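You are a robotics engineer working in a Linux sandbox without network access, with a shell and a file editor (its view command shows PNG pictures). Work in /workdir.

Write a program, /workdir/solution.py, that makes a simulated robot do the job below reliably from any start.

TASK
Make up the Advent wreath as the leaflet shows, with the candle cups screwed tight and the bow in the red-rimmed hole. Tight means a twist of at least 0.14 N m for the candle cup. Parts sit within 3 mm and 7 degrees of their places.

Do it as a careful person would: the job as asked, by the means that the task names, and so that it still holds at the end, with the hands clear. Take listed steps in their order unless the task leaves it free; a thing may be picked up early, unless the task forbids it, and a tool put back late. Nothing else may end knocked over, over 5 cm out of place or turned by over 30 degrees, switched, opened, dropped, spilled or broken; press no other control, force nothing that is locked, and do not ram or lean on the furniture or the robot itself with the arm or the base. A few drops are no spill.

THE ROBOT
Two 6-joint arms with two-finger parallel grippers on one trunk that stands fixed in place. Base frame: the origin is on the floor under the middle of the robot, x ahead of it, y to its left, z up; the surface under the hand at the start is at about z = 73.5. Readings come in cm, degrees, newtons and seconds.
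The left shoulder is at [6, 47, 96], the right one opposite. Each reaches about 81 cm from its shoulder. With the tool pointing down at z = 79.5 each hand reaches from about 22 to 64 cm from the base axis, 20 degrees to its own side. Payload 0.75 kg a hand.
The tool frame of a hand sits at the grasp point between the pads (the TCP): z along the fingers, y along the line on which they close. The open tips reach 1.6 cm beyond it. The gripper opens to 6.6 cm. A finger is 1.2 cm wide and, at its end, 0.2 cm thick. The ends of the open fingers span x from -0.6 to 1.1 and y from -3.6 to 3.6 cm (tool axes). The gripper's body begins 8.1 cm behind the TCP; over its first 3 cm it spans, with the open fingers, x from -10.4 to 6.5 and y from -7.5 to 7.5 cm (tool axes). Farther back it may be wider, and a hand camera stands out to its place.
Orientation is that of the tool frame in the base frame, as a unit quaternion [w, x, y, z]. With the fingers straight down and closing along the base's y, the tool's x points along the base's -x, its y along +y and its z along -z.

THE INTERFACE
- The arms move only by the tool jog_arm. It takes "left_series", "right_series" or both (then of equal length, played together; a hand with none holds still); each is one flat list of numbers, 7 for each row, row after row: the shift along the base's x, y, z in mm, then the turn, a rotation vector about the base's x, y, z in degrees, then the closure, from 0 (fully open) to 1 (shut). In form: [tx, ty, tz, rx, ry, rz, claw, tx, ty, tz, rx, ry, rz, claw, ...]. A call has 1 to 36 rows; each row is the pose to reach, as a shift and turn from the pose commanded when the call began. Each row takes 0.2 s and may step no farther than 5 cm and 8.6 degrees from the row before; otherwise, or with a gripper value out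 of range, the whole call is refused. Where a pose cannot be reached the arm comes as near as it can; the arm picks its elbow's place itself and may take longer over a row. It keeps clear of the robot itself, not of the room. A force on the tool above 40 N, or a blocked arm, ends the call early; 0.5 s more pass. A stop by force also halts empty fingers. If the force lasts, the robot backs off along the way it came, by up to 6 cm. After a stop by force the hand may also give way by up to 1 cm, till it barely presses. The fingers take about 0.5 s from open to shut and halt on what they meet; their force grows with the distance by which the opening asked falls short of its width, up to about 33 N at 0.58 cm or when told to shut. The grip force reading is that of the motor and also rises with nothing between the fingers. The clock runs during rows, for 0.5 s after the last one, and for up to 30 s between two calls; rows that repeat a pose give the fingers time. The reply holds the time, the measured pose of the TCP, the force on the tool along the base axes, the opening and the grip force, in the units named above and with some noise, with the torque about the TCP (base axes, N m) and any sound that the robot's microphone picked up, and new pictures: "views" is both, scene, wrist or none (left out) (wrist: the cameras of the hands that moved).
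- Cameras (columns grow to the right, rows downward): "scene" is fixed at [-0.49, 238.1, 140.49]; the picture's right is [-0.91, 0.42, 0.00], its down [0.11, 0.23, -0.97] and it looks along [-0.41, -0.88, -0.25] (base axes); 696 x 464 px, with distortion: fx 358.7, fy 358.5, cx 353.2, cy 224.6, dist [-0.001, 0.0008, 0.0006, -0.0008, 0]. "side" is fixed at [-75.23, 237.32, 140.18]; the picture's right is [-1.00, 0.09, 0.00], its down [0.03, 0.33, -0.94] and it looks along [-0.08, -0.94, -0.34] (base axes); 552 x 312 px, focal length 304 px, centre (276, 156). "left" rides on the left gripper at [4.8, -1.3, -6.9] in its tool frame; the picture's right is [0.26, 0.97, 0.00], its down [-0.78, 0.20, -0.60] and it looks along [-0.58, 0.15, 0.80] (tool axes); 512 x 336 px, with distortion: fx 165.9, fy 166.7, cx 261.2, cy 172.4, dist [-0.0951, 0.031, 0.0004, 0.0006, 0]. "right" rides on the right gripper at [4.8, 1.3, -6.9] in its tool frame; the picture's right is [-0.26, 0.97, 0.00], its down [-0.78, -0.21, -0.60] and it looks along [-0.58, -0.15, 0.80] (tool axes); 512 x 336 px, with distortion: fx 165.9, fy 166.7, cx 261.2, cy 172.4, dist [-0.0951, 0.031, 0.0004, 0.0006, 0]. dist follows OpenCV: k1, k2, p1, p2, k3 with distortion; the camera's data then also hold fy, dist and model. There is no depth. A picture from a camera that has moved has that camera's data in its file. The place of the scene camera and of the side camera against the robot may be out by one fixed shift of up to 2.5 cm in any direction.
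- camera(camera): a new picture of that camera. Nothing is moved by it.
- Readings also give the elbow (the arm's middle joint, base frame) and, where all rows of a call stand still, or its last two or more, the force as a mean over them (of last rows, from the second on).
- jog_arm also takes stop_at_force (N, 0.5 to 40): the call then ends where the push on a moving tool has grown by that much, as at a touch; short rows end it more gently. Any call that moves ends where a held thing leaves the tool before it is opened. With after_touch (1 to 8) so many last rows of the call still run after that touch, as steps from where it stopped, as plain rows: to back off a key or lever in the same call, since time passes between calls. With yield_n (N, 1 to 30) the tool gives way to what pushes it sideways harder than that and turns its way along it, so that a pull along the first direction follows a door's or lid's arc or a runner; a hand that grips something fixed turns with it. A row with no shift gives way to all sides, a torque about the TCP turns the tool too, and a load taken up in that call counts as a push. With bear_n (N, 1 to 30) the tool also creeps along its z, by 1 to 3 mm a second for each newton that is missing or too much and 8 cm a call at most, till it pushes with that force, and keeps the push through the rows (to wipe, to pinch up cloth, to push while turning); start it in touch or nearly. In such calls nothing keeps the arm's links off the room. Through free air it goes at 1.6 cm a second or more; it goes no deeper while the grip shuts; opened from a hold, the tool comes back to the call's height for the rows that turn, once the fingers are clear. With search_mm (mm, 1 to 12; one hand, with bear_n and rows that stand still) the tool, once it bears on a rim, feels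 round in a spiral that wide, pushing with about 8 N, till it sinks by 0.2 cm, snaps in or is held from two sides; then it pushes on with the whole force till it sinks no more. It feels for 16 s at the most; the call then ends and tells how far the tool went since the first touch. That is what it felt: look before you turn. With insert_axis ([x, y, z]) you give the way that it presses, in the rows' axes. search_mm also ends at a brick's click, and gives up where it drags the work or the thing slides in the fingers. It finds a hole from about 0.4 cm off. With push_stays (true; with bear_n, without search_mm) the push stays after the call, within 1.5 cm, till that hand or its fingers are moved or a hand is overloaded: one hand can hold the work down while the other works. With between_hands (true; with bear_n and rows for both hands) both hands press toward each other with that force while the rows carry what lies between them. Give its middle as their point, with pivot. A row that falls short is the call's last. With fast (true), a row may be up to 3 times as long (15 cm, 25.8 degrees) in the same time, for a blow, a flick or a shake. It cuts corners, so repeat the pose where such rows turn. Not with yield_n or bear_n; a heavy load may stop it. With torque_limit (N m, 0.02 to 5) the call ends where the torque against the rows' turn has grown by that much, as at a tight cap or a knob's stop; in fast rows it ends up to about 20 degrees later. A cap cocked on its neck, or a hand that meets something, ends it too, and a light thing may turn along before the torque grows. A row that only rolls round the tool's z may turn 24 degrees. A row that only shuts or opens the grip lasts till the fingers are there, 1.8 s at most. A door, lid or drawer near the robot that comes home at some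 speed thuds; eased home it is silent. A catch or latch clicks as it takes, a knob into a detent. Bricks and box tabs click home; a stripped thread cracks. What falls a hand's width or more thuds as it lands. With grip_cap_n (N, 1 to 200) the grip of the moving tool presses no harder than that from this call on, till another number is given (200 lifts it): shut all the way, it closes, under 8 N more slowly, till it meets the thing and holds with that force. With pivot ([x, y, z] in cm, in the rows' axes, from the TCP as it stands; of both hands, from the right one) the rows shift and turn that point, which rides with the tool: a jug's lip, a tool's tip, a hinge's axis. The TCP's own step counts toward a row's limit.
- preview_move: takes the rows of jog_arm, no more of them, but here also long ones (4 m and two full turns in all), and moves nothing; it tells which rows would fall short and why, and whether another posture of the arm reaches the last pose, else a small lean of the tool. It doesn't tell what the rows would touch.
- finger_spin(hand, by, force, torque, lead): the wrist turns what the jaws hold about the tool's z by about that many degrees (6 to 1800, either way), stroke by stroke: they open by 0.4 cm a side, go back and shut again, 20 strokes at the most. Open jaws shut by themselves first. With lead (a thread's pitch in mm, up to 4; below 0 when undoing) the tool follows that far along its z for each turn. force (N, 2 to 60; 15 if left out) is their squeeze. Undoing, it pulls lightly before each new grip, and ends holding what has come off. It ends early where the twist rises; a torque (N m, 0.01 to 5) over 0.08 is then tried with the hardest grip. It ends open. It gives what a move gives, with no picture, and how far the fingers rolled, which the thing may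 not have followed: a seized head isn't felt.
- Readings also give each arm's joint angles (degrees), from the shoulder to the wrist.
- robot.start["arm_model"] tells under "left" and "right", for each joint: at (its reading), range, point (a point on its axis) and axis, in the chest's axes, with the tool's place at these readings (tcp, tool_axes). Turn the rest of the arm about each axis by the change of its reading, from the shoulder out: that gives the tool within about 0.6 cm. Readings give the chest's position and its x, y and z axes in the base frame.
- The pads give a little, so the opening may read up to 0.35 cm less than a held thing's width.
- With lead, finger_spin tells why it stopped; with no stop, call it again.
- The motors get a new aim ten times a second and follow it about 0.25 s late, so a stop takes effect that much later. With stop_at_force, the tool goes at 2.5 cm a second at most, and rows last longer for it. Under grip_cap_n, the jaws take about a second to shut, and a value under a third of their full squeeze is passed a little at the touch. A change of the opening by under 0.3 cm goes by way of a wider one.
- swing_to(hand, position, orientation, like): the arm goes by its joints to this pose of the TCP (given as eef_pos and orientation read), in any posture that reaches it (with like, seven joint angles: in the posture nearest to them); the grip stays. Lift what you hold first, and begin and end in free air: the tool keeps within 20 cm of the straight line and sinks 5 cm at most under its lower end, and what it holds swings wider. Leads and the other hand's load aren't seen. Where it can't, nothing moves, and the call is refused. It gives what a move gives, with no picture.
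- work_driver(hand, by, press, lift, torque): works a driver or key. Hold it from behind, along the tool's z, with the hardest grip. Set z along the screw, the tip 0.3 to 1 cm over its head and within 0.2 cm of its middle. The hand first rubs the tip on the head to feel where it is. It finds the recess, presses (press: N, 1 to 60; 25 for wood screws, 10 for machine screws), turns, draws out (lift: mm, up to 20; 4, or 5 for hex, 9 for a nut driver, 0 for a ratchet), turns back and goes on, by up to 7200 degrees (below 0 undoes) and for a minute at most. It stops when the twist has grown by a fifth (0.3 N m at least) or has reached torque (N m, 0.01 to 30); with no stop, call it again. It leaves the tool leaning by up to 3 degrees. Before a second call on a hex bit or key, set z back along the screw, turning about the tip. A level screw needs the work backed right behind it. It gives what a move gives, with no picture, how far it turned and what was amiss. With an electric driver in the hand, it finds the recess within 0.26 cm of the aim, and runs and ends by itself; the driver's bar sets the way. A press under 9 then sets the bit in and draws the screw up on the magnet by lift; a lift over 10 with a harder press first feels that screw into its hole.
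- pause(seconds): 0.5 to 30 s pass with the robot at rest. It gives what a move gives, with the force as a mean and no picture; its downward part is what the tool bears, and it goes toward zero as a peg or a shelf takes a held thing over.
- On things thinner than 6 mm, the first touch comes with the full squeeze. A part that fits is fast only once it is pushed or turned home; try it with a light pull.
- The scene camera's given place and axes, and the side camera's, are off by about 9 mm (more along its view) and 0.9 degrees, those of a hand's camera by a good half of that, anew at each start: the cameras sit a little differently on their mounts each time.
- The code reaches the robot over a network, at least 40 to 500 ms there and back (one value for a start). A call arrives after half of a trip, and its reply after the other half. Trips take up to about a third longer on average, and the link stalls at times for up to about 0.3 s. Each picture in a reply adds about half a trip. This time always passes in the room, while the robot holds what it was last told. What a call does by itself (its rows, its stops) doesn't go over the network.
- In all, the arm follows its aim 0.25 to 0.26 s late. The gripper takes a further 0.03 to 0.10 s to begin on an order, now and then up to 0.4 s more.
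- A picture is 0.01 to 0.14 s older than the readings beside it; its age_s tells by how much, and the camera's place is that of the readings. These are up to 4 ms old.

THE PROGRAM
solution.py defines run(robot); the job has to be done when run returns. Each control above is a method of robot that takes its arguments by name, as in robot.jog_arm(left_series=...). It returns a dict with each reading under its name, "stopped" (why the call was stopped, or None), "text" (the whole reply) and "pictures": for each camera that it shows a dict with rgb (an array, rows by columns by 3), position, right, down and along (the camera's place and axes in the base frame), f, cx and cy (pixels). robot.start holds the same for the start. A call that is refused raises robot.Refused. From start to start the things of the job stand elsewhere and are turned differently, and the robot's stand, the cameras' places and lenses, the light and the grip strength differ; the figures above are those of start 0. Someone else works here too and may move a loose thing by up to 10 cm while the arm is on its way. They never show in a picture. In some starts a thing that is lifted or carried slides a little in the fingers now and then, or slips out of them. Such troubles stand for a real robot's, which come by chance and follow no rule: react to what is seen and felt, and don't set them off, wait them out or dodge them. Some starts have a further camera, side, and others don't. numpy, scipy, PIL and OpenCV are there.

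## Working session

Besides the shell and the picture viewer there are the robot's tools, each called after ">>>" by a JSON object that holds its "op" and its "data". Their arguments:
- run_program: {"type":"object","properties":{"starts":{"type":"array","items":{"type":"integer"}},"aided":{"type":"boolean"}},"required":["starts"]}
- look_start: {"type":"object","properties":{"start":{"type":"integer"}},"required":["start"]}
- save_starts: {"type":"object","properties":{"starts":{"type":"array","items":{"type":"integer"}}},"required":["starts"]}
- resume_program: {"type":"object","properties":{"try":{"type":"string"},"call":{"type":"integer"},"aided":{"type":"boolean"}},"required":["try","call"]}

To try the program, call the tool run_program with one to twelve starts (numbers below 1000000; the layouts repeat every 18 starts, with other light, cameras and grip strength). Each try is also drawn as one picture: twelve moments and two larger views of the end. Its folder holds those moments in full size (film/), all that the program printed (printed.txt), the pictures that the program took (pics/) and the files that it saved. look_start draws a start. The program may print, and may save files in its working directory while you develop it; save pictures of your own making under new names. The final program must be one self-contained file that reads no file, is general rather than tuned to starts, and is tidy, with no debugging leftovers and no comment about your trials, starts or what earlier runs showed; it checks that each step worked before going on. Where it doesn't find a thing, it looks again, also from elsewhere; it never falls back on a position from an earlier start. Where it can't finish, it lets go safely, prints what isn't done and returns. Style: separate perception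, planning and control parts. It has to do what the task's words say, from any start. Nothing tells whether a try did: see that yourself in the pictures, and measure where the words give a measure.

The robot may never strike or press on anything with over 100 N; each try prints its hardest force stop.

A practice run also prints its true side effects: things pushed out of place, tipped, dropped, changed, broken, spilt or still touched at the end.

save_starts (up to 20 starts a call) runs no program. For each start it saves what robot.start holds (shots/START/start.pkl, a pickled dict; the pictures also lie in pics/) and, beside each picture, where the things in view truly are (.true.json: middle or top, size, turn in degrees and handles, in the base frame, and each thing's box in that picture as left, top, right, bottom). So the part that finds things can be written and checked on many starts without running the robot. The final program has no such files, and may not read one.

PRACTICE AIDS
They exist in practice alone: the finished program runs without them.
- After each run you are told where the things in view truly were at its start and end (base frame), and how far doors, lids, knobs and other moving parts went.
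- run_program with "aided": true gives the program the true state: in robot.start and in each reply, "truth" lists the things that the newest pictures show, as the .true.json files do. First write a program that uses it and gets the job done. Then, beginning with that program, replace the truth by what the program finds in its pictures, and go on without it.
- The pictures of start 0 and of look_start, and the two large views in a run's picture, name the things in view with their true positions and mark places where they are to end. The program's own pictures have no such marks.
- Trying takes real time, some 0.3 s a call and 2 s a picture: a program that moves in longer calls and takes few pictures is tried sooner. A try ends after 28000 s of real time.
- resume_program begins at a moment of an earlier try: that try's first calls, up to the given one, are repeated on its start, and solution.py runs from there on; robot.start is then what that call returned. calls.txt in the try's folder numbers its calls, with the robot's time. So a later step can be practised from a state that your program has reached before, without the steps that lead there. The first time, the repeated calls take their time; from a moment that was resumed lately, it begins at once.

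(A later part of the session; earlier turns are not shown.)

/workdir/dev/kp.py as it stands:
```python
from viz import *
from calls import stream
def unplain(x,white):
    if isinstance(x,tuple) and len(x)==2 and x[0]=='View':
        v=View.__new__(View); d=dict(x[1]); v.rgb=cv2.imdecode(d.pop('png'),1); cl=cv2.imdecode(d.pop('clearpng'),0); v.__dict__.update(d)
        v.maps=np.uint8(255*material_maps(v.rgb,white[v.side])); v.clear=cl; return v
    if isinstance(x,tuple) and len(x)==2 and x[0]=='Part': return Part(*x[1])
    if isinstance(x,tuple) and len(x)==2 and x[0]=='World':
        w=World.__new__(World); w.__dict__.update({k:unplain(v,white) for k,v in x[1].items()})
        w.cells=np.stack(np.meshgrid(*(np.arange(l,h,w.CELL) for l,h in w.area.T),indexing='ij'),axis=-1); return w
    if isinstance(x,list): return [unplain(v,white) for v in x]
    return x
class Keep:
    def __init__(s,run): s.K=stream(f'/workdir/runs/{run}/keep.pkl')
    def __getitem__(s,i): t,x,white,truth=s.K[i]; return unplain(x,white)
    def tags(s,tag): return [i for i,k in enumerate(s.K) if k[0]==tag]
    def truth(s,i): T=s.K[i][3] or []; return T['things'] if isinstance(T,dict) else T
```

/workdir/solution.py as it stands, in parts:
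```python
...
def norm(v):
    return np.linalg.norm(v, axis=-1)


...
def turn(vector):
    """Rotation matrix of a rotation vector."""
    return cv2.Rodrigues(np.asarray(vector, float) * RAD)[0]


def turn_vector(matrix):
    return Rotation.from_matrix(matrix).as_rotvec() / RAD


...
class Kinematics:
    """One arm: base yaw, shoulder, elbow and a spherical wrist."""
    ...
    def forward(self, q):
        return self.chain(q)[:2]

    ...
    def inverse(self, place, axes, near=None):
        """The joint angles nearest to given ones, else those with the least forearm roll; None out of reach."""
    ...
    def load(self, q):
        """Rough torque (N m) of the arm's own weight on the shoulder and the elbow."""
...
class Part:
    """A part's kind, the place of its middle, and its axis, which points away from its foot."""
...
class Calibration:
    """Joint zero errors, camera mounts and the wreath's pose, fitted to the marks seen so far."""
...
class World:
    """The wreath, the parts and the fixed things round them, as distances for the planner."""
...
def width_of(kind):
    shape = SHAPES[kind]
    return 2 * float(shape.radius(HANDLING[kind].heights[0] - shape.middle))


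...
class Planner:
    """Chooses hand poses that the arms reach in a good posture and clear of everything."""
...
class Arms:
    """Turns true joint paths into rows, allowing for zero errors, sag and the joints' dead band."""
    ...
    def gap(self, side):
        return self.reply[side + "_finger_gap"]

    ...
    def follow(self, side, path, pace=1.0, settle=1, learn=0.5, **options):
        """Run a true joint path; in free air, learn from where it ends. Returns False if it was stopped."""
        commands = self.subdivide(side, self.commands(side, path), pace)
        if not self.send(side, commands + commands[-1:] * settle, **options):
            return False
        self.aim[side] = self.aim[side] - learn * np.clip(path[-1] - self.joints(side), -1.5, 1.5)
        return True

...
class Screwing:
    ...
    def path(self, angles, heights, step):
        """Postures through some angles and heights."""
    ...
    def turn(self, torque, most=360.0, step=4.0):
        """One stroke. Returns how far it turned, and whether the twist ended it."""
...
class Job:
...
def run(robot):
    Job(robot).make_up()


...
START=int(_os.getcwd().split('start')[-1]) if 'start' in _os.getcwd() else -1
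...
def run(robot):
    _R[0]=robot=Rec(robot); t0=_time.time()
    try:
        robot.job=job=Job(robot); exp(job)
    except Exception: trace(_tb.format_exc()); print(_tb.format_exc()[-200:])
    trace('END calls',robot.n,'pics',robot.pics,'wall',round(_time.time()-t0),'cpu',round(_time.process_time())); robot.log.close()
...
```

```bash
cd /workdir/dev; cat fake.py | head -50; cat cache.py calls.py; cat ../src/10_geometry.py | sed -n 1,227p
```

```text
import pickle
class Fake:
    class Refused(Exception): pass
    def __init__(s,run):
        s.L=pickle.load(open(f'/workdir/runs/{run}/log.pkl','rb')); s.start=s.L[0][2]; s.i=0
    def __getattr__(s,n):
        def g(**kw):
            s.i+=1
            if s.i>=len(s.L): raise EOFError
            assert s.L[s.i][0]==n,(s.i,n,s.L[s.i][0])
            return s.L[s.i][2]
        return g
from rep import *
import os
def load(run,upto=17):
    f=f'/tmp/w/{run}.pkl'
    if not os.path.exists(f):
        L,kin,cal,arms,V=replay(run,upto=upto)
        for v in V: v.reply=None
        pickle.dump((kin,cal,V),open(f,'wb'))
    kin,cal,V=pickle.load(open(f,'rb'))
    T=pickle.load(open(f'/workdir/runs/{run}/truth.pkl','rb')) if os.path.exists(f'/workdir/runs/{run}/truth.pkl') else None
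    return kin,cal,V,T
RUNS=['012_start%d'%k for k in (1,2,4,10,16,17)]
from sol import *
import pickle
np.set_printoptions(precision=2,suppress=True,linewidth=220)
def stream(f):
    out=[]
    with open(f,'rb') as h:
        while True:
            try: out.append(pickle.load(h))
            except EOFError: return out
ST=pickle.load(open('/workdir/shots/0/start.pkl','rb'))
KIN={s:Kinematics(ST,s) for s in SIDES}
def joints(r,s):
    q=np.array(r[s+'_joint angles'],float)[Kinematics.MOVING]
    place,_,piv,sp=KIN[s].chain(q); J=np.cross(sp,place-piv).T*RAD; miss=np.array(r[s+'_eef_pos'])-place
    return q+J.T@np.linalg.solve(J@J.T+0.1*np.eye(3),miss)
def tau(r,s):
    q=joints(r,s); place,_,piv,sp=KIN[s].chain(q)
    return np.cross(sp,place-piv)@np.array(r[s+'_wrist_force'])/100+sp@np.array(r[s+'_wrist_torque'])
def show(C,a,b,s):
    for n,name,kw,r,*_ in C[a-1:b]:
        p=C[n-2][3]; ser=kw.get(s+'_series')
        if ser is None: continue
        row=np.array(ser[-7:-1]); q0=joints(p,s); place,_,piv,sp=KIN[s].chain(q0)
        J=np.vstack([np.cross(sp,place-piv).T*RAD*10,sp.T]); dq=np.linalg.solve(J,row)
        f=lambda v,k='%5.2f':' '.join(k%x for x in v)
        print(n,len(ser)//7,'cmd',f(row[:3],'%5.1f'),'got',f(10*(np.array(r[s+'_eef_pos'])-p[s+'_eef_pos']),'%5.1f'),'| dqc',f(dq[:5]),'| dq',f((joints(r,s)-q0)[:5]),'| tau',f(tau(r,s)[:5]))
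    print(q0)
import collections
import copy
import functools
import itertools

import cv2
import numpy as np
from scipy import ndimage
from scipy.sparse.csgraph import dijkstra
from scipy.spatial.distance import cdist
from scipy.spatial.transform import Rotation

# Lengths are in cm and angles in degrees throughout.

# ======================================================================
# Geometry
# ======================================================================

SIDES = ("left", "right")
UP = np.array([0.0, 0.0, 1.0])
RAD = np.pi / 180


def other(side):
    return "right" if side == "left" else "left"


def norm(v):
    return np.linalg.norm(v, axis=-1)


def unit(v):
    v = np.asarray(v, float)
    return v / np.maximum(norm(v), 1e-12)[..., None]


def turn(vector):
    """Rotation matrix of a rotation vector."""
    return cv2.Rodrigues(np.asarray(vector, float) * RAD)[0]


def turn_vector(matrix):
    return Rotation.from_matrix(matrix).as_rotvec() / RAD


def angle_between(a, b):
    return np.arccos(np.clip(np.sum(unit(a) * unit(b), axis=-1), -1, 1)) / RAD


def heading(azimuth):
    angle = np.asarray(azimuth, float) * RAD
    return np.stack([np.cos(angle), np.sin(angle), np.zeros_like(angle)], axis=-1)


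def azimuth_of(v):
    return np.arctan2(v[..., 1], v[..., 0]) / RAD


def wrap(angle):
    return (angle + 180) % 360 - 180


def skew(v):
    return np.array([[0, -v[2], v[1]], [v[2], 0, -v[0]], [-v[1], v[0], 0]])


def about(axis, angle):
    """Rotation matrices about the x, y or z axis (0, 1, 2) for any number of angles."""
    angle = np.asarray(angle, float) * RAD
    i, j = (axis + 1) % 3, (axis + 2) % 3
    matrix = np.zeros(angle.shape + (3, 3))
    matrix[..., axis, axis] = 1
    matrix[..., i, i] = matrix[..., j, j] = np.cos(angle)
    matrix[..., j, i] = np.sin(angle)
    matrix[..., i, j] = -matrix[..., j, i]
    return matrix


def about_y(angle):
    return about(1, angle)


def about_z(angle):
    return about(2, angle)


def tool_axes(azimuth, lean=0.0):
    """Fingers down, leaning towards the azimuth; the camera sits behind them and looks that way."""
    return about_z(azimuth) @ about_y(180 - lean)


def frame(axis, beside=None):
    """Axes with z along a given axis and y as near to a second direction as can be."""
    if beside is None:
        beside = np.where(np.abs(axis[..., 2:]) < 0.9, np.cross(UP, axis), [0.0, 1.0, 0.0])
    x = unit(np.cross(beside, axis))
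    return np.stack([x, np.cross(axis, x), axis + 0 * x], axis=-1)


def basis(axis):
    """Two unit vectors square to an axis and to each other."""
    return frame(axis).T[:2]


def apply(matrices, vectors):
    return np.einsum("...ij,...j->...i", matrices, vectors)


class Kinematics:
    """One arm: base yaw, shoulder, elbow and a spherical wrist."""

    MOVING = [0, 1, 3, 4, 5, 6]
    UPPER = np.array([5.955, 0.0, 30.0])
    FORE = 30.0
    HAND = 19.975

    def __init__(self, start, side):
        model = start["arm_model"][side]
        self.shoulder = np.round(np.add(start["chest position"], model["point"][1]), 1)
        self.sense = np.sign(model["axis"][0][2])
        self.limits = np.array(model["range"], float)[self.MOVING]

    def chain(self, q):
        """Tool place and axes, and a point and the axis of each joint, for any number of postures."""
        base = about_z(self.sense * q[..., 0])
        upper = base @ about_y(q[..., 1])
        fore = upper @ about_y(q[..., 2])
        rolled = fore @ about_z(self.sense * q[..., 3])
        axes = rolled @ about_y(q[..., 4]) @ about_z(self.sense * q[..., 5])
        elbow = self.shoulder + upper @ self.UPPER
        wrist = elbow + fore[..., 2] * self.FORE
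        shoulder = np.broadcast_to(self.shoulder, elbow.shape)
        points = np.stack([shoulder, shoulder, elbow, wrist, wrist, wrist], axis=-2)
        spins = np.stack([self.sense * base[..., 2], base[..., 1], base[..., 1], self.sense * fore[..., 2],
                          rolled[..., 1], self.sense * axes[..., 2]], axis=-2)
        return wrist + axes[..., 2] * self.HAND, axes, points, spins

    def forward(self, q):
        return self.chain(q)[:2]

    def solutions(self, places, axes):
        """Elbow-up joint angles for many poses, with the wrist bent either way; NaN out of reach."""
        reach = places - axes[..., 2] * self.HAND - self.shoulder
        out, span, upper = np.hypot(reach[..., 0], reach[..., 1]), norm(reach), norm(self.UPPER)
        cosine = (span ** 2 - upper ** 2 - self.FORE ** 2) / (2 * upper * self.FORE)
        bend = np.arccos(np.where(np.abs(cosine) <= 1, cosine, np.nan))
        crook = np.arctan2(self.UPPER[0], self.UPPER[2])
        lead = np.arctan2(self.FORE * np.sin(bend), upper + self.FORE * cosine)
        yaw = azimuth_of(reach)
        shoulder = (np.arctan2(out, reach[..., 2]) - lead - crook) / RAD
        elbow = (bend + crook) / RAD
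        m = np.swapaxes(about_z(yaw) @ about_y(shoulder + elbow), -1, -2) @ axes
        pitch = np.arccos(np.clip(m[..., 2, 2], -1, 1)) / RAD
        roll = self.sense * np.arctan2(m[..., 1, 2], m[..., 0, 2]) / RAD
        spin = self.sense * np.arctan2(m[..., 2, 1], -m[..., 2, 0]) / RAD
        return np.array([np.stack([self.sense * yaw, shoulder, elbow, wrap(roll + half), sign * pitch,
                                   wrap(spin + half)], axis=-1) for half, sign in ((0, 1), (180, -1))])

    def inverse(self, place, axes, near=None):
        """The joint angles nearest to given ones, else those with the least forearm roll; None out of reach."""
        both = self.solutions(np.asarray(place, float), axes)
        if np.isnan(both).any():
            return None
        if near is None:
            return both[np.argmin(np.abs(both[:, 3]) + 1e3 * ~self.allows(both))]
        steps = wrap(both - near)
        return near + steps[np.argmin(norm(steps))]

    def allows(self, q, margin=4.0):
        return np.all((q > self.limits[:, 0] + margin) & (q < self.limits[:, 1] - margin), axis=-1)

    def load(self, q):
        """Rough torque (N m) of the arm's own weight on the shoulder and the elbow."""
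        _, axes, points, spins = self.chain(q)
        elbow, wrist = points[2], points[3]
        weights = np.array([8.0, 7.2, 6.6])
        centres = np.array([0.3 * self.shoulder + 0.7 * elbow, 0.38 * elbow + 0.62 * wrist,
                            wrist + 9 * axes[:, 2]])
        outward = np.cross(spins[1], UP)
        return np.array([weights @ ((centres - self.shoulder) @ outward),
                         weights[1:] @ ((centres[1:] - elbow) @ outward)]) / 100


class View:
    """A hand camera's picture together with the joint readings it was taken at."""

    def __init__(self, picture, side, joints, gap):
        self.rgb, self.side, self.joints, self.gap = picture["rgb"], side, joints, gap
        self.focal = np.array([picture["f"], picture.get("fy", picture["f"])])
        self.centre = np.array([picture["cx"], picture["cy"]])
        self.dist = np.array(picture.get("dist", np.zeros(5)), float)
        self.height, self.width = self.rgb.shape[:2]
        self.place = np.array(picture["position"], float)
        self.axes = Rotation.from_matrix(
            np.array([picture["right"], picture["down"], picture["along"]]).T).as_matrix()
        self.tool = None

    def project(self, points):
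        """Pixels of points; those behind the camera land far outside the picture."""
        local = (np.asarray(points, float) - self.place) @ self.axes
        flat = local[..., :2] / np.maximum(local[..., 2:], 1e-3)
        x, y = flat[..., 0], flat[..., 1]
        k1, k2, p1, p2, k3 = self.dist
        r2 = np.minimum(x * x + y * y, 1e3)
        scale = 1 + r2 * (k1 + r2 * (k2 + r2 * k3))
        bent = np.stack([x * scale + 2 * p1 * x * y + p2 * (r2 + 2 * x * x),
                         y * scale + 2 * p2 * x * y + p1 * (r2 + 2 * y * y)], axis=-1)
        return bent * self.focal + self.centre

    def flatten(self, pixels):
        """Undistorted coordinates on the plane one unit ahead of the camera."""
        matrix = np.array([[self.focal[0], 0, self.centre[0]], [0, self.focal[1], self.centre[1]], [0, 0, 1]])
        pixels = np.asarray(pixels, float)
        flat = cv2.undistortPointsIter(pixels.reshape(-1, 1, 2), matrix, self.dist, None, None, (3, 30, 1e-6))
        return flat.reshape(pixels.shape)

    def rays(self, pixels):
        flat = self.flatten(pixels)
        return unit(np.concatenate([flat, np.ones_like(flat[..., :1])], axis=-1)) @ self.axes.T

    def on_level(self, pixels, z):
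        rays = self.rays(pixels)
        return self.place + rays * ((z - self.place[2]) / np.minimum(rays[..., 2:], -1e-3))

    def inside(self, pixels, margin=0):
        x, y = pixels[..., 0], pixels[..., 1]
        return (x >= margin) & (x <= self.width - 1 - margin) & (y >= margin) & (y <= self.height - 1 - margin)
```

```bash
cd /workdir/dev; cat > dry.py <<'EOF'
"""smoke test of solution.py (dev build) on a perfect kinematic robot with stubbed perception: python3 dry.py START [kept run]"""
import sys,os,pickle,importlib.util,numpy as np
K=int(sys.argv[1]); run=sys.argv[2] if len(sys.argv)>2 else '022_start3'
d=f'/tmp/w/dry_start{K}'; os.makedirs(d,exist_ok=True)
import kp; kept=kp.Keep(run); V0,W0=kept[kept.tags('survey')[0]]
os.chdir(d); spec=importlib.util.spec_from_file_location('S','/workdir/solution.py'); S=importlib.util.module_from_spec(spec); spec.loader.exec_module(S)
ST=pickle.load(open('/workdir/shots/0/start.pkl','rb'))
class Robot:
    class Refused(Exception): pass
    def __init__(s):
        s.start=ST; s.kin={k:S.Kinematics(ST,k) for k in S.SIDES}; s.q={k:np.array(ST[k+'_joint angles'])[S.Kinematics.MOVING] for k in S.SIDES}; s.gap=dict.fromkeys(S.SIDES,6.6); s.t=0; s.spun=0
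    def jog_arm(s,views=None,**kw):
        r={'stopped':None,'text':'','pictures':{}}
        for k in S.SIDES:
            ser=kw.get(k+'_series')
            if ser:
                rows=np.reshape(ser,(-1,7)); assert len(rows)<=36; p,a=s.kin[k].forward(s.q[k]); prev=np.zeros(7); s.t+=0.2*len(rows)+0.5
                for row in rows:
                    assert S.norm(row[:3]-prev[:3])<=50 and S.norm(S.turn_vector(S.turn(row[3:6])@S.turn(prev[3:6]).T))<=8.6,(row,prev); prev=row
                    q=s.kin[k].inverse(p+row[:3]/10,S.turn(row[3:6])@a,s.q[k]); s.q[k]=s.q[k] if q is None else q
                s.gap[k]=max(6.6*(1-row[6]),s.width*(row[6]==1))
                if 'torque_limit' in kw:
                    s.spun+=abs(row[5])
                if views: r['pictures'][k]=ST['pictures'][k]
            p,a=s.kin[k].forward(s.q[k]); r[k+'_eef_pos']=list(p); r[k+'_joint angles']=list(np.insert(s.q[k],2,0)); r[k+'_finger_gap']=s.gap[k]; r[k+'_grasp_force']=20
            r[k+'_wrist_force']=[0,0,3.]; r[k+'_wrist_torque']=[0,0,0.13+min(max(s.spun-1080,0)*0.01,0.35)]
        return r
    width=0
R=Robot()
S.Arms.SAG=np.zeros(2); S.Arms.DEAD_BAND=np.zeros(6); S.Arms.LOADED_BAND=0; S.Calibration.joint_error=lambda s,side,q:0*q
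def survey(job,views):
    w=S.World.__new__(S.World); w.__dict__.update(W0.__dict__); w.loose=[S.Part(p.kind,p.centre,p.axis,p.quality) for p in W0.loose]
    job.world=w; job.planner=S.Planner(job.arms,w); job.white=kept.K[0][2]
    for k in S.SIDES: job.arms.follow(k,[job.homes[k]])
S.Job.survey=survey; S.Job.calibrate=lambda job:[]
def fit_resting(kind,views,near,world,*a,**k):
    p=min((p for p in world.loose if p.kind==kind),key=lambda p:S.norm(p.centre-near)); R.width=S.width_of(kind); R.spun=0; return S.Part(kind,p.centre,p.axis,0.8)
S.fit_resting=fit_resting; S.offset_of=lambda *a,**k:(np.zeros(3),0.9); S.fit_held=lambda e,*a,**k:e; S.fit_wreath=lambda *a,**k:(np.zeros(3),0.0)
S.fit=lambda kind,views,c,*a,**k:(S.Part(kind,c.mean(axis=0),S.UP),1.0); S.detect=lambda *a,**k:[]
if os.path.exists('/workdir/dev/dry_more.py'): exec(open('/workdir/dev/dry_more.py').read())
S.run(R); print('sim time',round(R.t)); print(d+'/dev.log')
EOF
time python3 dry.py 4 022_start4; grep -v "travel\| site \| held \| back " /tmp/w/dry_start4/dev.log | cut -c1-170 | head -70;  time python3 dry.py 5 022_start5; grep -v "travel\| site \| held \| back " /tmp/w/dry_start5/dev.log | cut -c1-170 | tail -12
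```

```text
                           ~~~~~~~~~~~~~~~~~~~~~~~~~~~^^^^^^
  File "/workdir/solution.py", line 488, in mount
    place, axes = self.mounts[side]
                  ~~~~~~~~~~~^^^^^^
KeyError: 'left'

sim time 4
/tmp/w/dry_start4/dev.log
[2] STEP 8 cup 
[2] Traceback (most recent call last):
  File "/workdir/solution.py", line 2094, in run
    robot.job=job=Job(robot); exp(job)
                              ~~~^^^^^
  File "/workdir/solution.py", line 2147, in exp
    trial(job,*{1:([(12,'cup'),(12,'pink')],6),2:([(5,'cup'),(5,'purple')],8),3:([(1,'cup'),(1,'purple')],8),4:([(8,'cup'),(8,'purple')],6),
    ~~~~~^^^^^^^^^^^^^^^^^^^^^^^^^^^^^^^^^^^^^^^^^^^^^^^^^^^^^^^^^^^^^^^^^^^^^^^^^^^^^^^^^^^^^^^^^^^^^^^^^^^^^^^^^^^^^^^^^^^^^^^^^^^^^^^^^^^
     5:([(0,'bow'),(4,'cone'),(3,'red')],8),6:([(9,'cone'),(0,'bow'),(6,'gold')],8),7:([(7,'gold'),(11,'cone'),(0,'bow')],8),8:([(10,'red'),(2,'cone'),(7,'gold')],8),
     ^^^^^^^^^^^^^^^^^^^^^^^^^^^^^^^^^^^^^^^^^^^^^^^^^^^^^^^^^^^^^^^^^^^^^^^^^^^^^^^^^^^^^^^^^^^^^^^^^^^^^^^^^^^^^^^^^^^^^^^^^^^^^^^^^^^^^^^^^^^^^^^^^^^^^^^^^^^^^^^^^
     9:([(2,'cone'),(3,'red'),(0,'bow')],8),11:([(0,'bow'),(9,'cone'),(10,'red')],8)}[START])
     ^^^^^^^^^^^^^^^^^^^^^^^^^^^^^^^^^^^^^^^^^^^^^^^^^^^^^^^^^^^^^^^^^^^^^^^^^^^^^^^^^^^^^^^^
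  File "/workdir/solution.py", line 2145, in trial
    for site,kind in steps: job.fill(site,kind)
                            ~~~~~~~~^^^^^^^^^^^
  File "/workdir/solution.py", line 2036, in fill
    move = self.take(site, kind)
  File "/workdir/solution.py", line 1829, in take
    move = self.plan(site, [self.inspect(move.side, move.part)])
                            ~~~~~~~~~~~~^^^^^^^^^^^^^^^^^^^^^^
  File "/workdir/solution.py", line 1801, in inspect
    views.append(self.look_from(side, self.planner.vantage(side, part.centre, 13 + part.shape.middle, dislike, (part,))))
                                      ~~~~~~~~~~~~~~~~~~~~^^^^^^^^^^^^^^^^^^^^^^^^^^^^^^^^^^^^^^^^^^^^^^^^^^^^^^^^^^^^^
  File "/workdir/solution.py", line 1283, in vantage
    q, cameras, _, cost = self.outlooks(side, target, sights, distances)
                          ~~~~~~~~~~~~~^^^^^^^^^^^^^^^^^^^^^^^^^^^^^^^^^
  File "/workdir/solution.py", line 1269, in outlooks
    q = self.joints(side, cameras - axes @ self.arms.calibration.mount(side)[0], axes)
                                           ~~~~~~~~~~~~~~~~~~~~~~~~~~~^^^^^^
  File "/workdir/solution.py", line 488, in mount
    place, axes = self.mounts[side]
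                  ~~~~~~~~~~~^^^^^^
KeyError: 'left'
 
[2] END calls 2 pics 0 wall 1 cpu 2 
                          ~~~~~~~~~~~~~~~~~~~~~~~~~~~^^^^^^
  File "/workdir/solution.py", line 488, in mount
    place, axes = self.mounts[side]
                  ~~~~~~~~~~~^^^^^^
KeyError: 'right'

sim time 4
/tmp/w/dry_start5/dev.log
  File "/workdir/solution.py", line 1283, in vantage
    q, cameras, _, cost = self.outlooks(side, target, sights, distances)
                          ~~~~~~~~~~~~~^^^^^^^^^^^^^^^^^^^^^^^^^^^^^^^^^
  File "/workdir/solution.py", line 1269, in outlooks
    q = self.joints(side, cameras - axes @ self.arms.calibration.mount(side)[0], axes)
                                           ~~~~~~~~~~~~~~~~~~~~~~~~~~~^^^^^^
  File "/workdir/solution.py", line 488, in mount
    place, axes = self.mounts[side]
                  ~~~~~~~~~~~^^^^^^
KeyError: 'right'
 
[2] END calls 2 pics 0 wall 0 cpu 2 
real	0m3.169s
user	0m2.008s
sys	0m0.317s

real	0m1.671s
user	0m1.391s
sys	0m0.235s
```

```bash
cd /workdir/dev; sed -n 85,234p ../src/30_calibration.py
```

```text
        return error

    def mount(self, side):
        own = self.values[self.first(side):]
        place, axes = self.mounts[side]
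        return place + own[8:11], turn(own[11:14]) @ axes

    def sites(self):
        x, y, z, yaw = self.values[self.WREATH]
        return np.array([x, y, z]) + RING * np.array([heading(bearing + yaw) for bearing in BEARINGS])

    def locate(self, view, slack=0.0):
        """Give a view the camera's and the tool's true pose."""
        q = view.joints + self.joint_error(view.side, view.joints) + slack
        view.tool = place, axes = self.kinematics[view.side].forward(q)
        offset, tilt = self.mount(view.side)
        view.place, view.axes = place + axes @ offset, axes @ tilt
        return view

    def adopt(self, view):
        """Take the nominal mount from the first view of a hand and sharpen the joint readings of each."""
        arm = self.kinematics[view.side]
        place, axes = arm.forward(view.joints)
        offset, tilt = self.mounts.setdefault(view.side, (axes.T @ (view.place - place), axes.T @ view.axes))
        axes = view.axes @ tilt.T
        sharper = arm.inverse(view.place - axes @ offset, axes, view.joints)
        if sharper is not None and np.abs(sharper - view.joints).max() < 0.15:
            view.joints = (view.joints + sharper) / 2
        return self.locate(view)

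    def linearise(self, view, points):
        """Flat picture coordinates of points and their change with joints, own parameters and the points."""
        arm = self.kinematics[view.side]
        _, axes, pivots, spins = arm.chain(view.joints + self.joint_error(view.side, view.joints))
        self.locate(view)
        local = (points - view.place) @ view.axes
        flat = local[:, :2] / local[:, 2:]
        by_local = np.concatenate([np.tile(np.eye(2), (len(points), 1, 1)), -flat[:, :, None]], axis=2)
        by_point = by_local / local[:, 2, None, None] @ view.axes.T
        by_joint = -by_point @ np.cross(spins, points[:, None] - pivots).transpose(0, 2, 1) * RAD
        by_tilt = by_point @ np.array([skew(v) for v in points - view.place]) @ axes * RAD
        by_own = np.concatenate([by_joint, by_joint[..., 1:3] * arm.load(view.joints), -by_point @ axes, by_tilt], 2)
        return flat, by_joint, by_own, by_point

    def equations(self, view, indices, seen):
        """Residuals in pixels of one view's marks, their Jacobian and that by the joints alone."""
        sites = self.sites()[indices]
        flat, by_joint, by_own, by_point = self.linearise(view, sites)
        jacobian = np.zeros((len(indices), 2, len(self.values)))
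        jacobian[..., :3] = by_point
        jacobian[..., 3] = np.einsum("nij,nj->ni", by_point, np.cross(UP, sites - self.values[:3])) * RAD
        jacobian[..., self.first(view.side):self.first(view.side) + self.PER_ARM] = by_own
        focal = view.focal[0]
        return (focal * (seen - flat).ravel(), focal * jacobian.reshape(-1, len(self.values)),
                focal * by_joint.reshape(-1, 6))

    def weigh(self, residual, by_joint):
        """Weights that allow for each view's own small joint slack and for stray marks."""
        noise = np.full(len(residual), self.PIXEL_NOISE)
        shared = self.JOINT_NOISE ** 2 * by_joint @ by_joint.T
        for _ in range(3):
            weight = np.linalg.inv(np.diag(noise ** 2) + shared)
            left = noise ** 2 * (weight @ residual)
            noise = self.PIXEL_NOISE * np.sqrt(1 + (left / (2 * self.PIXEL_NOISE)) ** 2)
        return weight

    def solve(self, rounds=2):
        for step in range(rounds):
            information = np.diag(self.spread ** -2.0)
            pull = information @ (self.prior - self.values)
            for view, indices, seen in self.sightings:
                residual, jacobian, by_joint = self.equations(view, indices, seen)
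                settled = step >= rounds - 2
                weight = self.weigh(residual * settled, by_joint)
                if settled:
                    weight /= max(1.0, residual @ weight @ residual / (4 * len(residual)))
                information += jacobian.T @ weight @ jacobian
                pull += jacobian.T @ weight @ residual
            self.values += np.linalg.solve(information, pull)
            self.information = information

    def recognise(self, view, pixels, kinds):
        """Match marks to sites by their pattern alone. Returns site index -> mark index."""
        flat = view.flatten(pixels)
        level = view.on_level(pixels, self.values[2])[:, :2] @ [1, 1j]
        ring = RING * np.exp(1j * BEARINGS * RAD)
        alike = np.array([[kind == mark or {kind, mark} == {"stud", "hole"} for _, mark in SITES] for kind in kinds])
        same = np.array([[kind == mark for _, mark in SITES] for kind in kinds])
        guesses = []
        for a, b in itertools.combinations(range(len(level)), 2):
            if abs(level[a] - level[b]) < 8:
                continue
            for i, j in itertools.product(np.flatnonzero(same[a]), np.flatnonzero(same[b])):
                gain = (level[a] - level[b]) / (ring[i] - ring[j]) if i != j else 0
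                centre = level[a] - gain * ring[i]
                if not 0.8 < abs(gain) < 1.25:
                    continue
                if self.found and (abs(wrap(np.angle(gain) / RAD - self.values[3])) > 15
                                   or abs(centre - self.values[:2] @ [1, 1j]) > 8):
                    continue
                apart = np.abs(level[:, None] - centre - gain * ring) + 9 * ~alike + 0.8 * ~same
                guesses.append((np.minimum(apart.min(axis=1), 2).sum(), apart))
        model = np.c_[ring.real, ring.imag, np.zeros(len(ring))]
        best = {}
        for _, apart in sorted(guesses, key=lambda guess: guess[0])[:12]:
            pairs = {site: mark for mark, site in enumerate(apart.argmin(axis=1))
                     if apart[mark, site] < 2 and apart[:, site].argmin() == mark}
            while len(pairs) >= max(6, len(best) + 1):
                points, seen = model[list(pairs)], flat[list(pairs.values())]
                _, spin, shift = cv2.solvePnP(points, seen, np.eye(3), None, flags=cv2.SOLVEPNP_SQPNP)
                error = norm(cv2.projectPoints(points, spin, shift, np.eye(3), None)[0][:, 0] - seen) * view.focal[0]
                if error.max() < 1.0:
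                    best = pairs
                    break
                pairs.pop(list(pairs)[error.argmax()])
        return best

    def observe(self, view, bare=range(len(SITES))):
        """Use the marks in a view; bare lists the sites that nothing covers yet. Returns how many were used."""
        pixels, kinds = [], []
        for outline, kind in find_marks(view):
            pixel, widths = mark_centre(view, outline)
            widths = widths * (view.place[2] - self.values[2])
            if 0.9 < widths[0] and widths[1] < min(2.9, 1.2 * widths[0] + 0.1):
                pixels.append(pixel)
                kinds.append(kind)
        if not pixels:
            return 0
        pixels = np.array(pixels)
        trained = sum(seen.side == view.side for seen, _, _ in self.sightings) >= 5
        if trained:
            apart = norm(view.on_level(pixels, self.values[2])[:, None] - self.sites())
            pairs = {site: apart[:, site].argmin() for site in bare if apart[:, site].min() < 0.9}
        else:
            pairs = self.recognise(view, pixels, kinds) if len(pixels) >= 6 else {}
        if not pairs or not self.found and 0 not in pairs:
            return 0
        indices, pixels = list(pairs), pixels[list(pairs.values())]
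        if not self.found:
            level = view.on_level(pixels, self.values[2])[:, :2] @ [1, 1j]
            ring = RING * np.exp(1j * BEARINGS[indices] * RAD)
            yaw = np.angle(np.vdot(ring - ring.mean(), level - level.mean()))
            centre = level.mean() - ring.mean() * np.exp(1j * yaw)
            self.values[[0, 1, 3]] = self.prior[[0, 1, 3]] = centre.real, centre.imag, yaw / RAD
            self.found = True
        self.sightings.append((view, indices, view.flatten(pixels)))
        self.solve(2 if trained else 5)
        residual, _, by_joint = self.equations(*self.sightings[-1])
        self.locate(view, self.JOINT_NOISE ** 2 * by_joint.T @ self.weigh(residual, by_joint) @ residual)
        return len(indices)
```

```bash
cd /workdir/dev; sed -i 's/    for k in S.SIDES: job.arms.follow(k,\[job.homes\[k\]\])/    job.arms.views(); [job.arms.follow(k,[job.homes[k]]) for k in S.SIDES]/' dry.py
time python3 dry.py 4 022_start4; grep -v "travel\| site \| held \| back " /tmp/w/dry_start4/dev.log | cut -c1-170 | head -60;  time python3 dry.py 5 022_start5; grep -v "travel\| site \| held \| back " /tmp/w/dry_start5/dev.log | cut -c1-170 | tail -7
```

```text
sim time 474
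/tmp/w/dry_start4/dev.log
[2] STEP 8 cup 
[5]   inspect cup [43.41 43.07 77.03] [0. 0. 0.] 0 0.80 #0
[5]   move left 4.40 [0.   0.   0.85] [-0.  0. -1.] [41.48  4.43 77.04] 
[7]   pregrasp [0. 0. 0.] 0.90 #1
[9]   at [ 0. -0.  0.] [0. 0. 3.] 
[10]   gap 2.54 20 
[12]   in hand [0. 0. 0.] 0.00 1.00 #2
[16]       lower 0.25 0.25 [41.48  4.43 78.54] [0. 0. 3.] 2.54 
[17]       lower 0.50 0.50 [41.48  4.43 78.29] [0. 0. 3.] 2.54 
[18]       lower 0.75 0.75 [41.48  4.43 78.04] [0. 0. 3.] 2.54 
[19]       lower 1.00 1.00 [41.48  4.43 77.79] [0. 0. 3.] 2.54 
[20]       lower 1.25 1.25 [41.48  4.43 77.54] [0. 0. 3.] 2.54 
[21]       lower 1.50 1.50 [41.48  4.43 77.29] [0. 0. 3.] 2.54 
[22]       lower 1.75 1.75 [41.48  4.43 77.04] [0. 0. 3.] 2.54 
[23]       lower 2.00 2.00 [41.48  4.43 76.79] [0. 0. 3.] 2.54 
[24]       lower 2.25 2.25 [41.48  4.43 76.54] [0. 0. 3.] 2.54 
[26] STEP 8 cup 
[29]   inspect cup [41.48  4.43 77.04] [0. 0. 0.] 0 0.80 #3
[29]   move right 1.80 [-0.05  0.    0.86] [-0.31  0.   -0.95] None 
[30]   pregrasp [0. 0. 0.] 0.90 #4
[32]   at [-0.  0. -0.] [0. 0. 3.] 
[33]   gap 2.54 20 
[44] PECK cup 0 aim [ 0.7  -1.55] a [ 0.7  -1.55 -3.  ] b [ 0.7  -1.55 -5.5 ] c None Fz [3. 3. 3.] None 
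[50] PECK cup 1 aim [ 0.59 -0.8 ] a [ 0.59 -0.8  -3.  ] b [ 0.59 -0.8  -5.5 ] c None Fz [3. 3. 3.] None 
[56] PECK cup 2 aim [ 0.96 -0.27] a [ 0.96 -0.27 -3.  ] b [ 0.96 -0.27 -5.5 ] c None Fz [3. 3. 3.] None 
[61]        
[62] PECK cup 3 aim [-0.01  1.  ] a [-0.01  1.   -3.  ] b [-0.01  1.   -3.  ] c None Fz [3. 3. 3.] None 
[68] PECK cup 0 aim [-0.44 -0.9 ] a [-0.44 -0.9  -3.  ] b [-0.44 -0.9  -5.5 ] c None Fz [3. 3. 3.] None 
[74] PECK cup 1 aim [0. 0.] a [-0.  0. -3.] b [-0.  -0.  -5.5] c None Fz [3. 3. 3.] None 
[78]     span (np.int64(-60), np.int64(60)) lean 18.00 2.15 [-0.    0.   -0.05] [44.25 49.92 60.92  0.3  51.16 -0.9 ] 
[83]     turned 11 100 111 False twist [0.12 0.12 0.12] gap 2.54 20 [-0.   0.  -0.2] 
[88]     turned 11 100 223 False twist [0.12 0.12 0.12] gap 2.54 20 [ 0.  -0.  -0.2] 
[93]     turned 11 100 335 False twist [0.12 0.12 0.12] gap 2.54 20 [ 0.  -0.  -0.2] 
[98]     turned 11 100 447 False twist [0.12 0.12 0.12] gap 2.54 20 [ 0.  -0.  -0.2] 
[103]     turned 11 100 559 False twist [0.12 0.12 0.12] gap 2.54 20 [ 0.  -0.  -0.2] 
[108]     turned 11 100 671 False twist [0.12 0.12 0.12] gap 2.54 20 [ 0.  -0.  -0.2] 
[113]     turned 11 100 783 False twist [0.12 0.12 0.12] gap 2.54 20 [ 0.  -0.  -0.2] 
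[118]     turned 11 100 895 False twist [0.12 0.12 0.12] gap 2.54 20 [ 0.  -0.  -0.2] 
[123]     turned 11 100 1007 False twist [0.12 0.12 0.12] gap 2.54 20 [ 0.  -0.  -0.2] 
[128]     turned 11 100 1119 False twist [0.12 0.12 0.46] gap 2.54 20 [ 0.  -0.  -0.2] 
[133]     more 48.5 0.46 0.46 None None 
[136]   confirm [-0.   -0.03 -0.01] 0.00 1.00 #17
[136]     true None None 
[136] STEP 8 purple 
[140]   inspect purple [54.93 42.13 81.68] [0. 0. 0.] 8 0.80 #18
[140]   move left 0.50 [-0.42  0.   -0.82] [-0.57  0.   -0.82] None 
[141]   pregrasp [0. 0. 0.] 0.90 #19
[143]   at [0. 0. 0.] [0. 0. 3.] 
[144]   gap 2.13 20 
[155] PECK purple 0 aim [-0.24 -0.97] a [-0.24 -0.97 -3.  ] b [-0.24 -0.97 -5.5 ] c [ -0.24  -0.97 -13.5 ] Fz [3. 3. 3.] None 
[162] PECK purple 1 aim [-1.05 -1.34] a [-1.05 -1.34 -3.  ] b [-1.05 -1.34 -5.5 ] c [ -1.05  -1.34 -13.5 ] Fz [3. 3. 3.] None 
[169] PECK purple 2 aim [0. 0.] a [ 0. -0. -3.] b [ 0.  -0.  -5.5] c [  0.   -0.  -13.5] Fz [3. 3. 3.] None 
[176] PECK purple 3 aim [0.99 1.38] a [ 0.99  1.38 -3.  ] b [ 0.99  1.38 -5.5 ] c [  0.99   1.38 -13.5 ] Fz [3. 3. 3.] None 
[183] PECK purple 0 aim [-1.66 -0.39] a [-1.66 -0.39 -3.  ] b [-1.66 -0.39 -5.5 ] c [ -1.66  -0.39 -13.5 ] Fz [3. 3. 3.] None 
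[190] PECK purple 1 aim [1.4  0.96] a [ 1.4   0.96 -3.  ] b [ 1.4   0.96 -5.5 ] c [  1.4    0.96 -13.5 ] Fz [3. 3. 3.] None 
[191]     in [  1.4    0.96 -19.5 ] [0. 0. 3.] 
[192]     in [  1.4    0.96 -25.5 ] [0. 0. 3.] 
[193]     in [  1.4    0.96 -31.5 ] [0. 0. 3.] 
[196]   confirm [ 0.   -0.02 -0.  ] 0.00 1.00 #32
[196]     true None None 
sim time 611
/tmp/w/dry_start5/dev.log
[216] PECK red 0 aim [0. 0.] a [ 0. -0. -3.] b [ 0.  -0.  -5.5] c [ -0.   -0.  -13.5] Fz [3. 3. 3.] None 
[217]     in [ -0.   -0.  -19.5] [0. 0. 3.] 
[218]     in [ -0.   -0.  -25.5] [0. 0. 3.] 
[219]     in [ -0.   -0.  -31.5] [0. 0. 3.] 
[222]   confirm [ 0.01 -0.    0.01] 0.00 1.00 #56
[222]     true None None 
[222] END calls 222 pics 87 wall 6 cpu 7 
real	0m7.470s
user	0m6.382s
sys	0m0.539s

real	0m7.035s
user	0m6.374s
sys	0m0.654s
```

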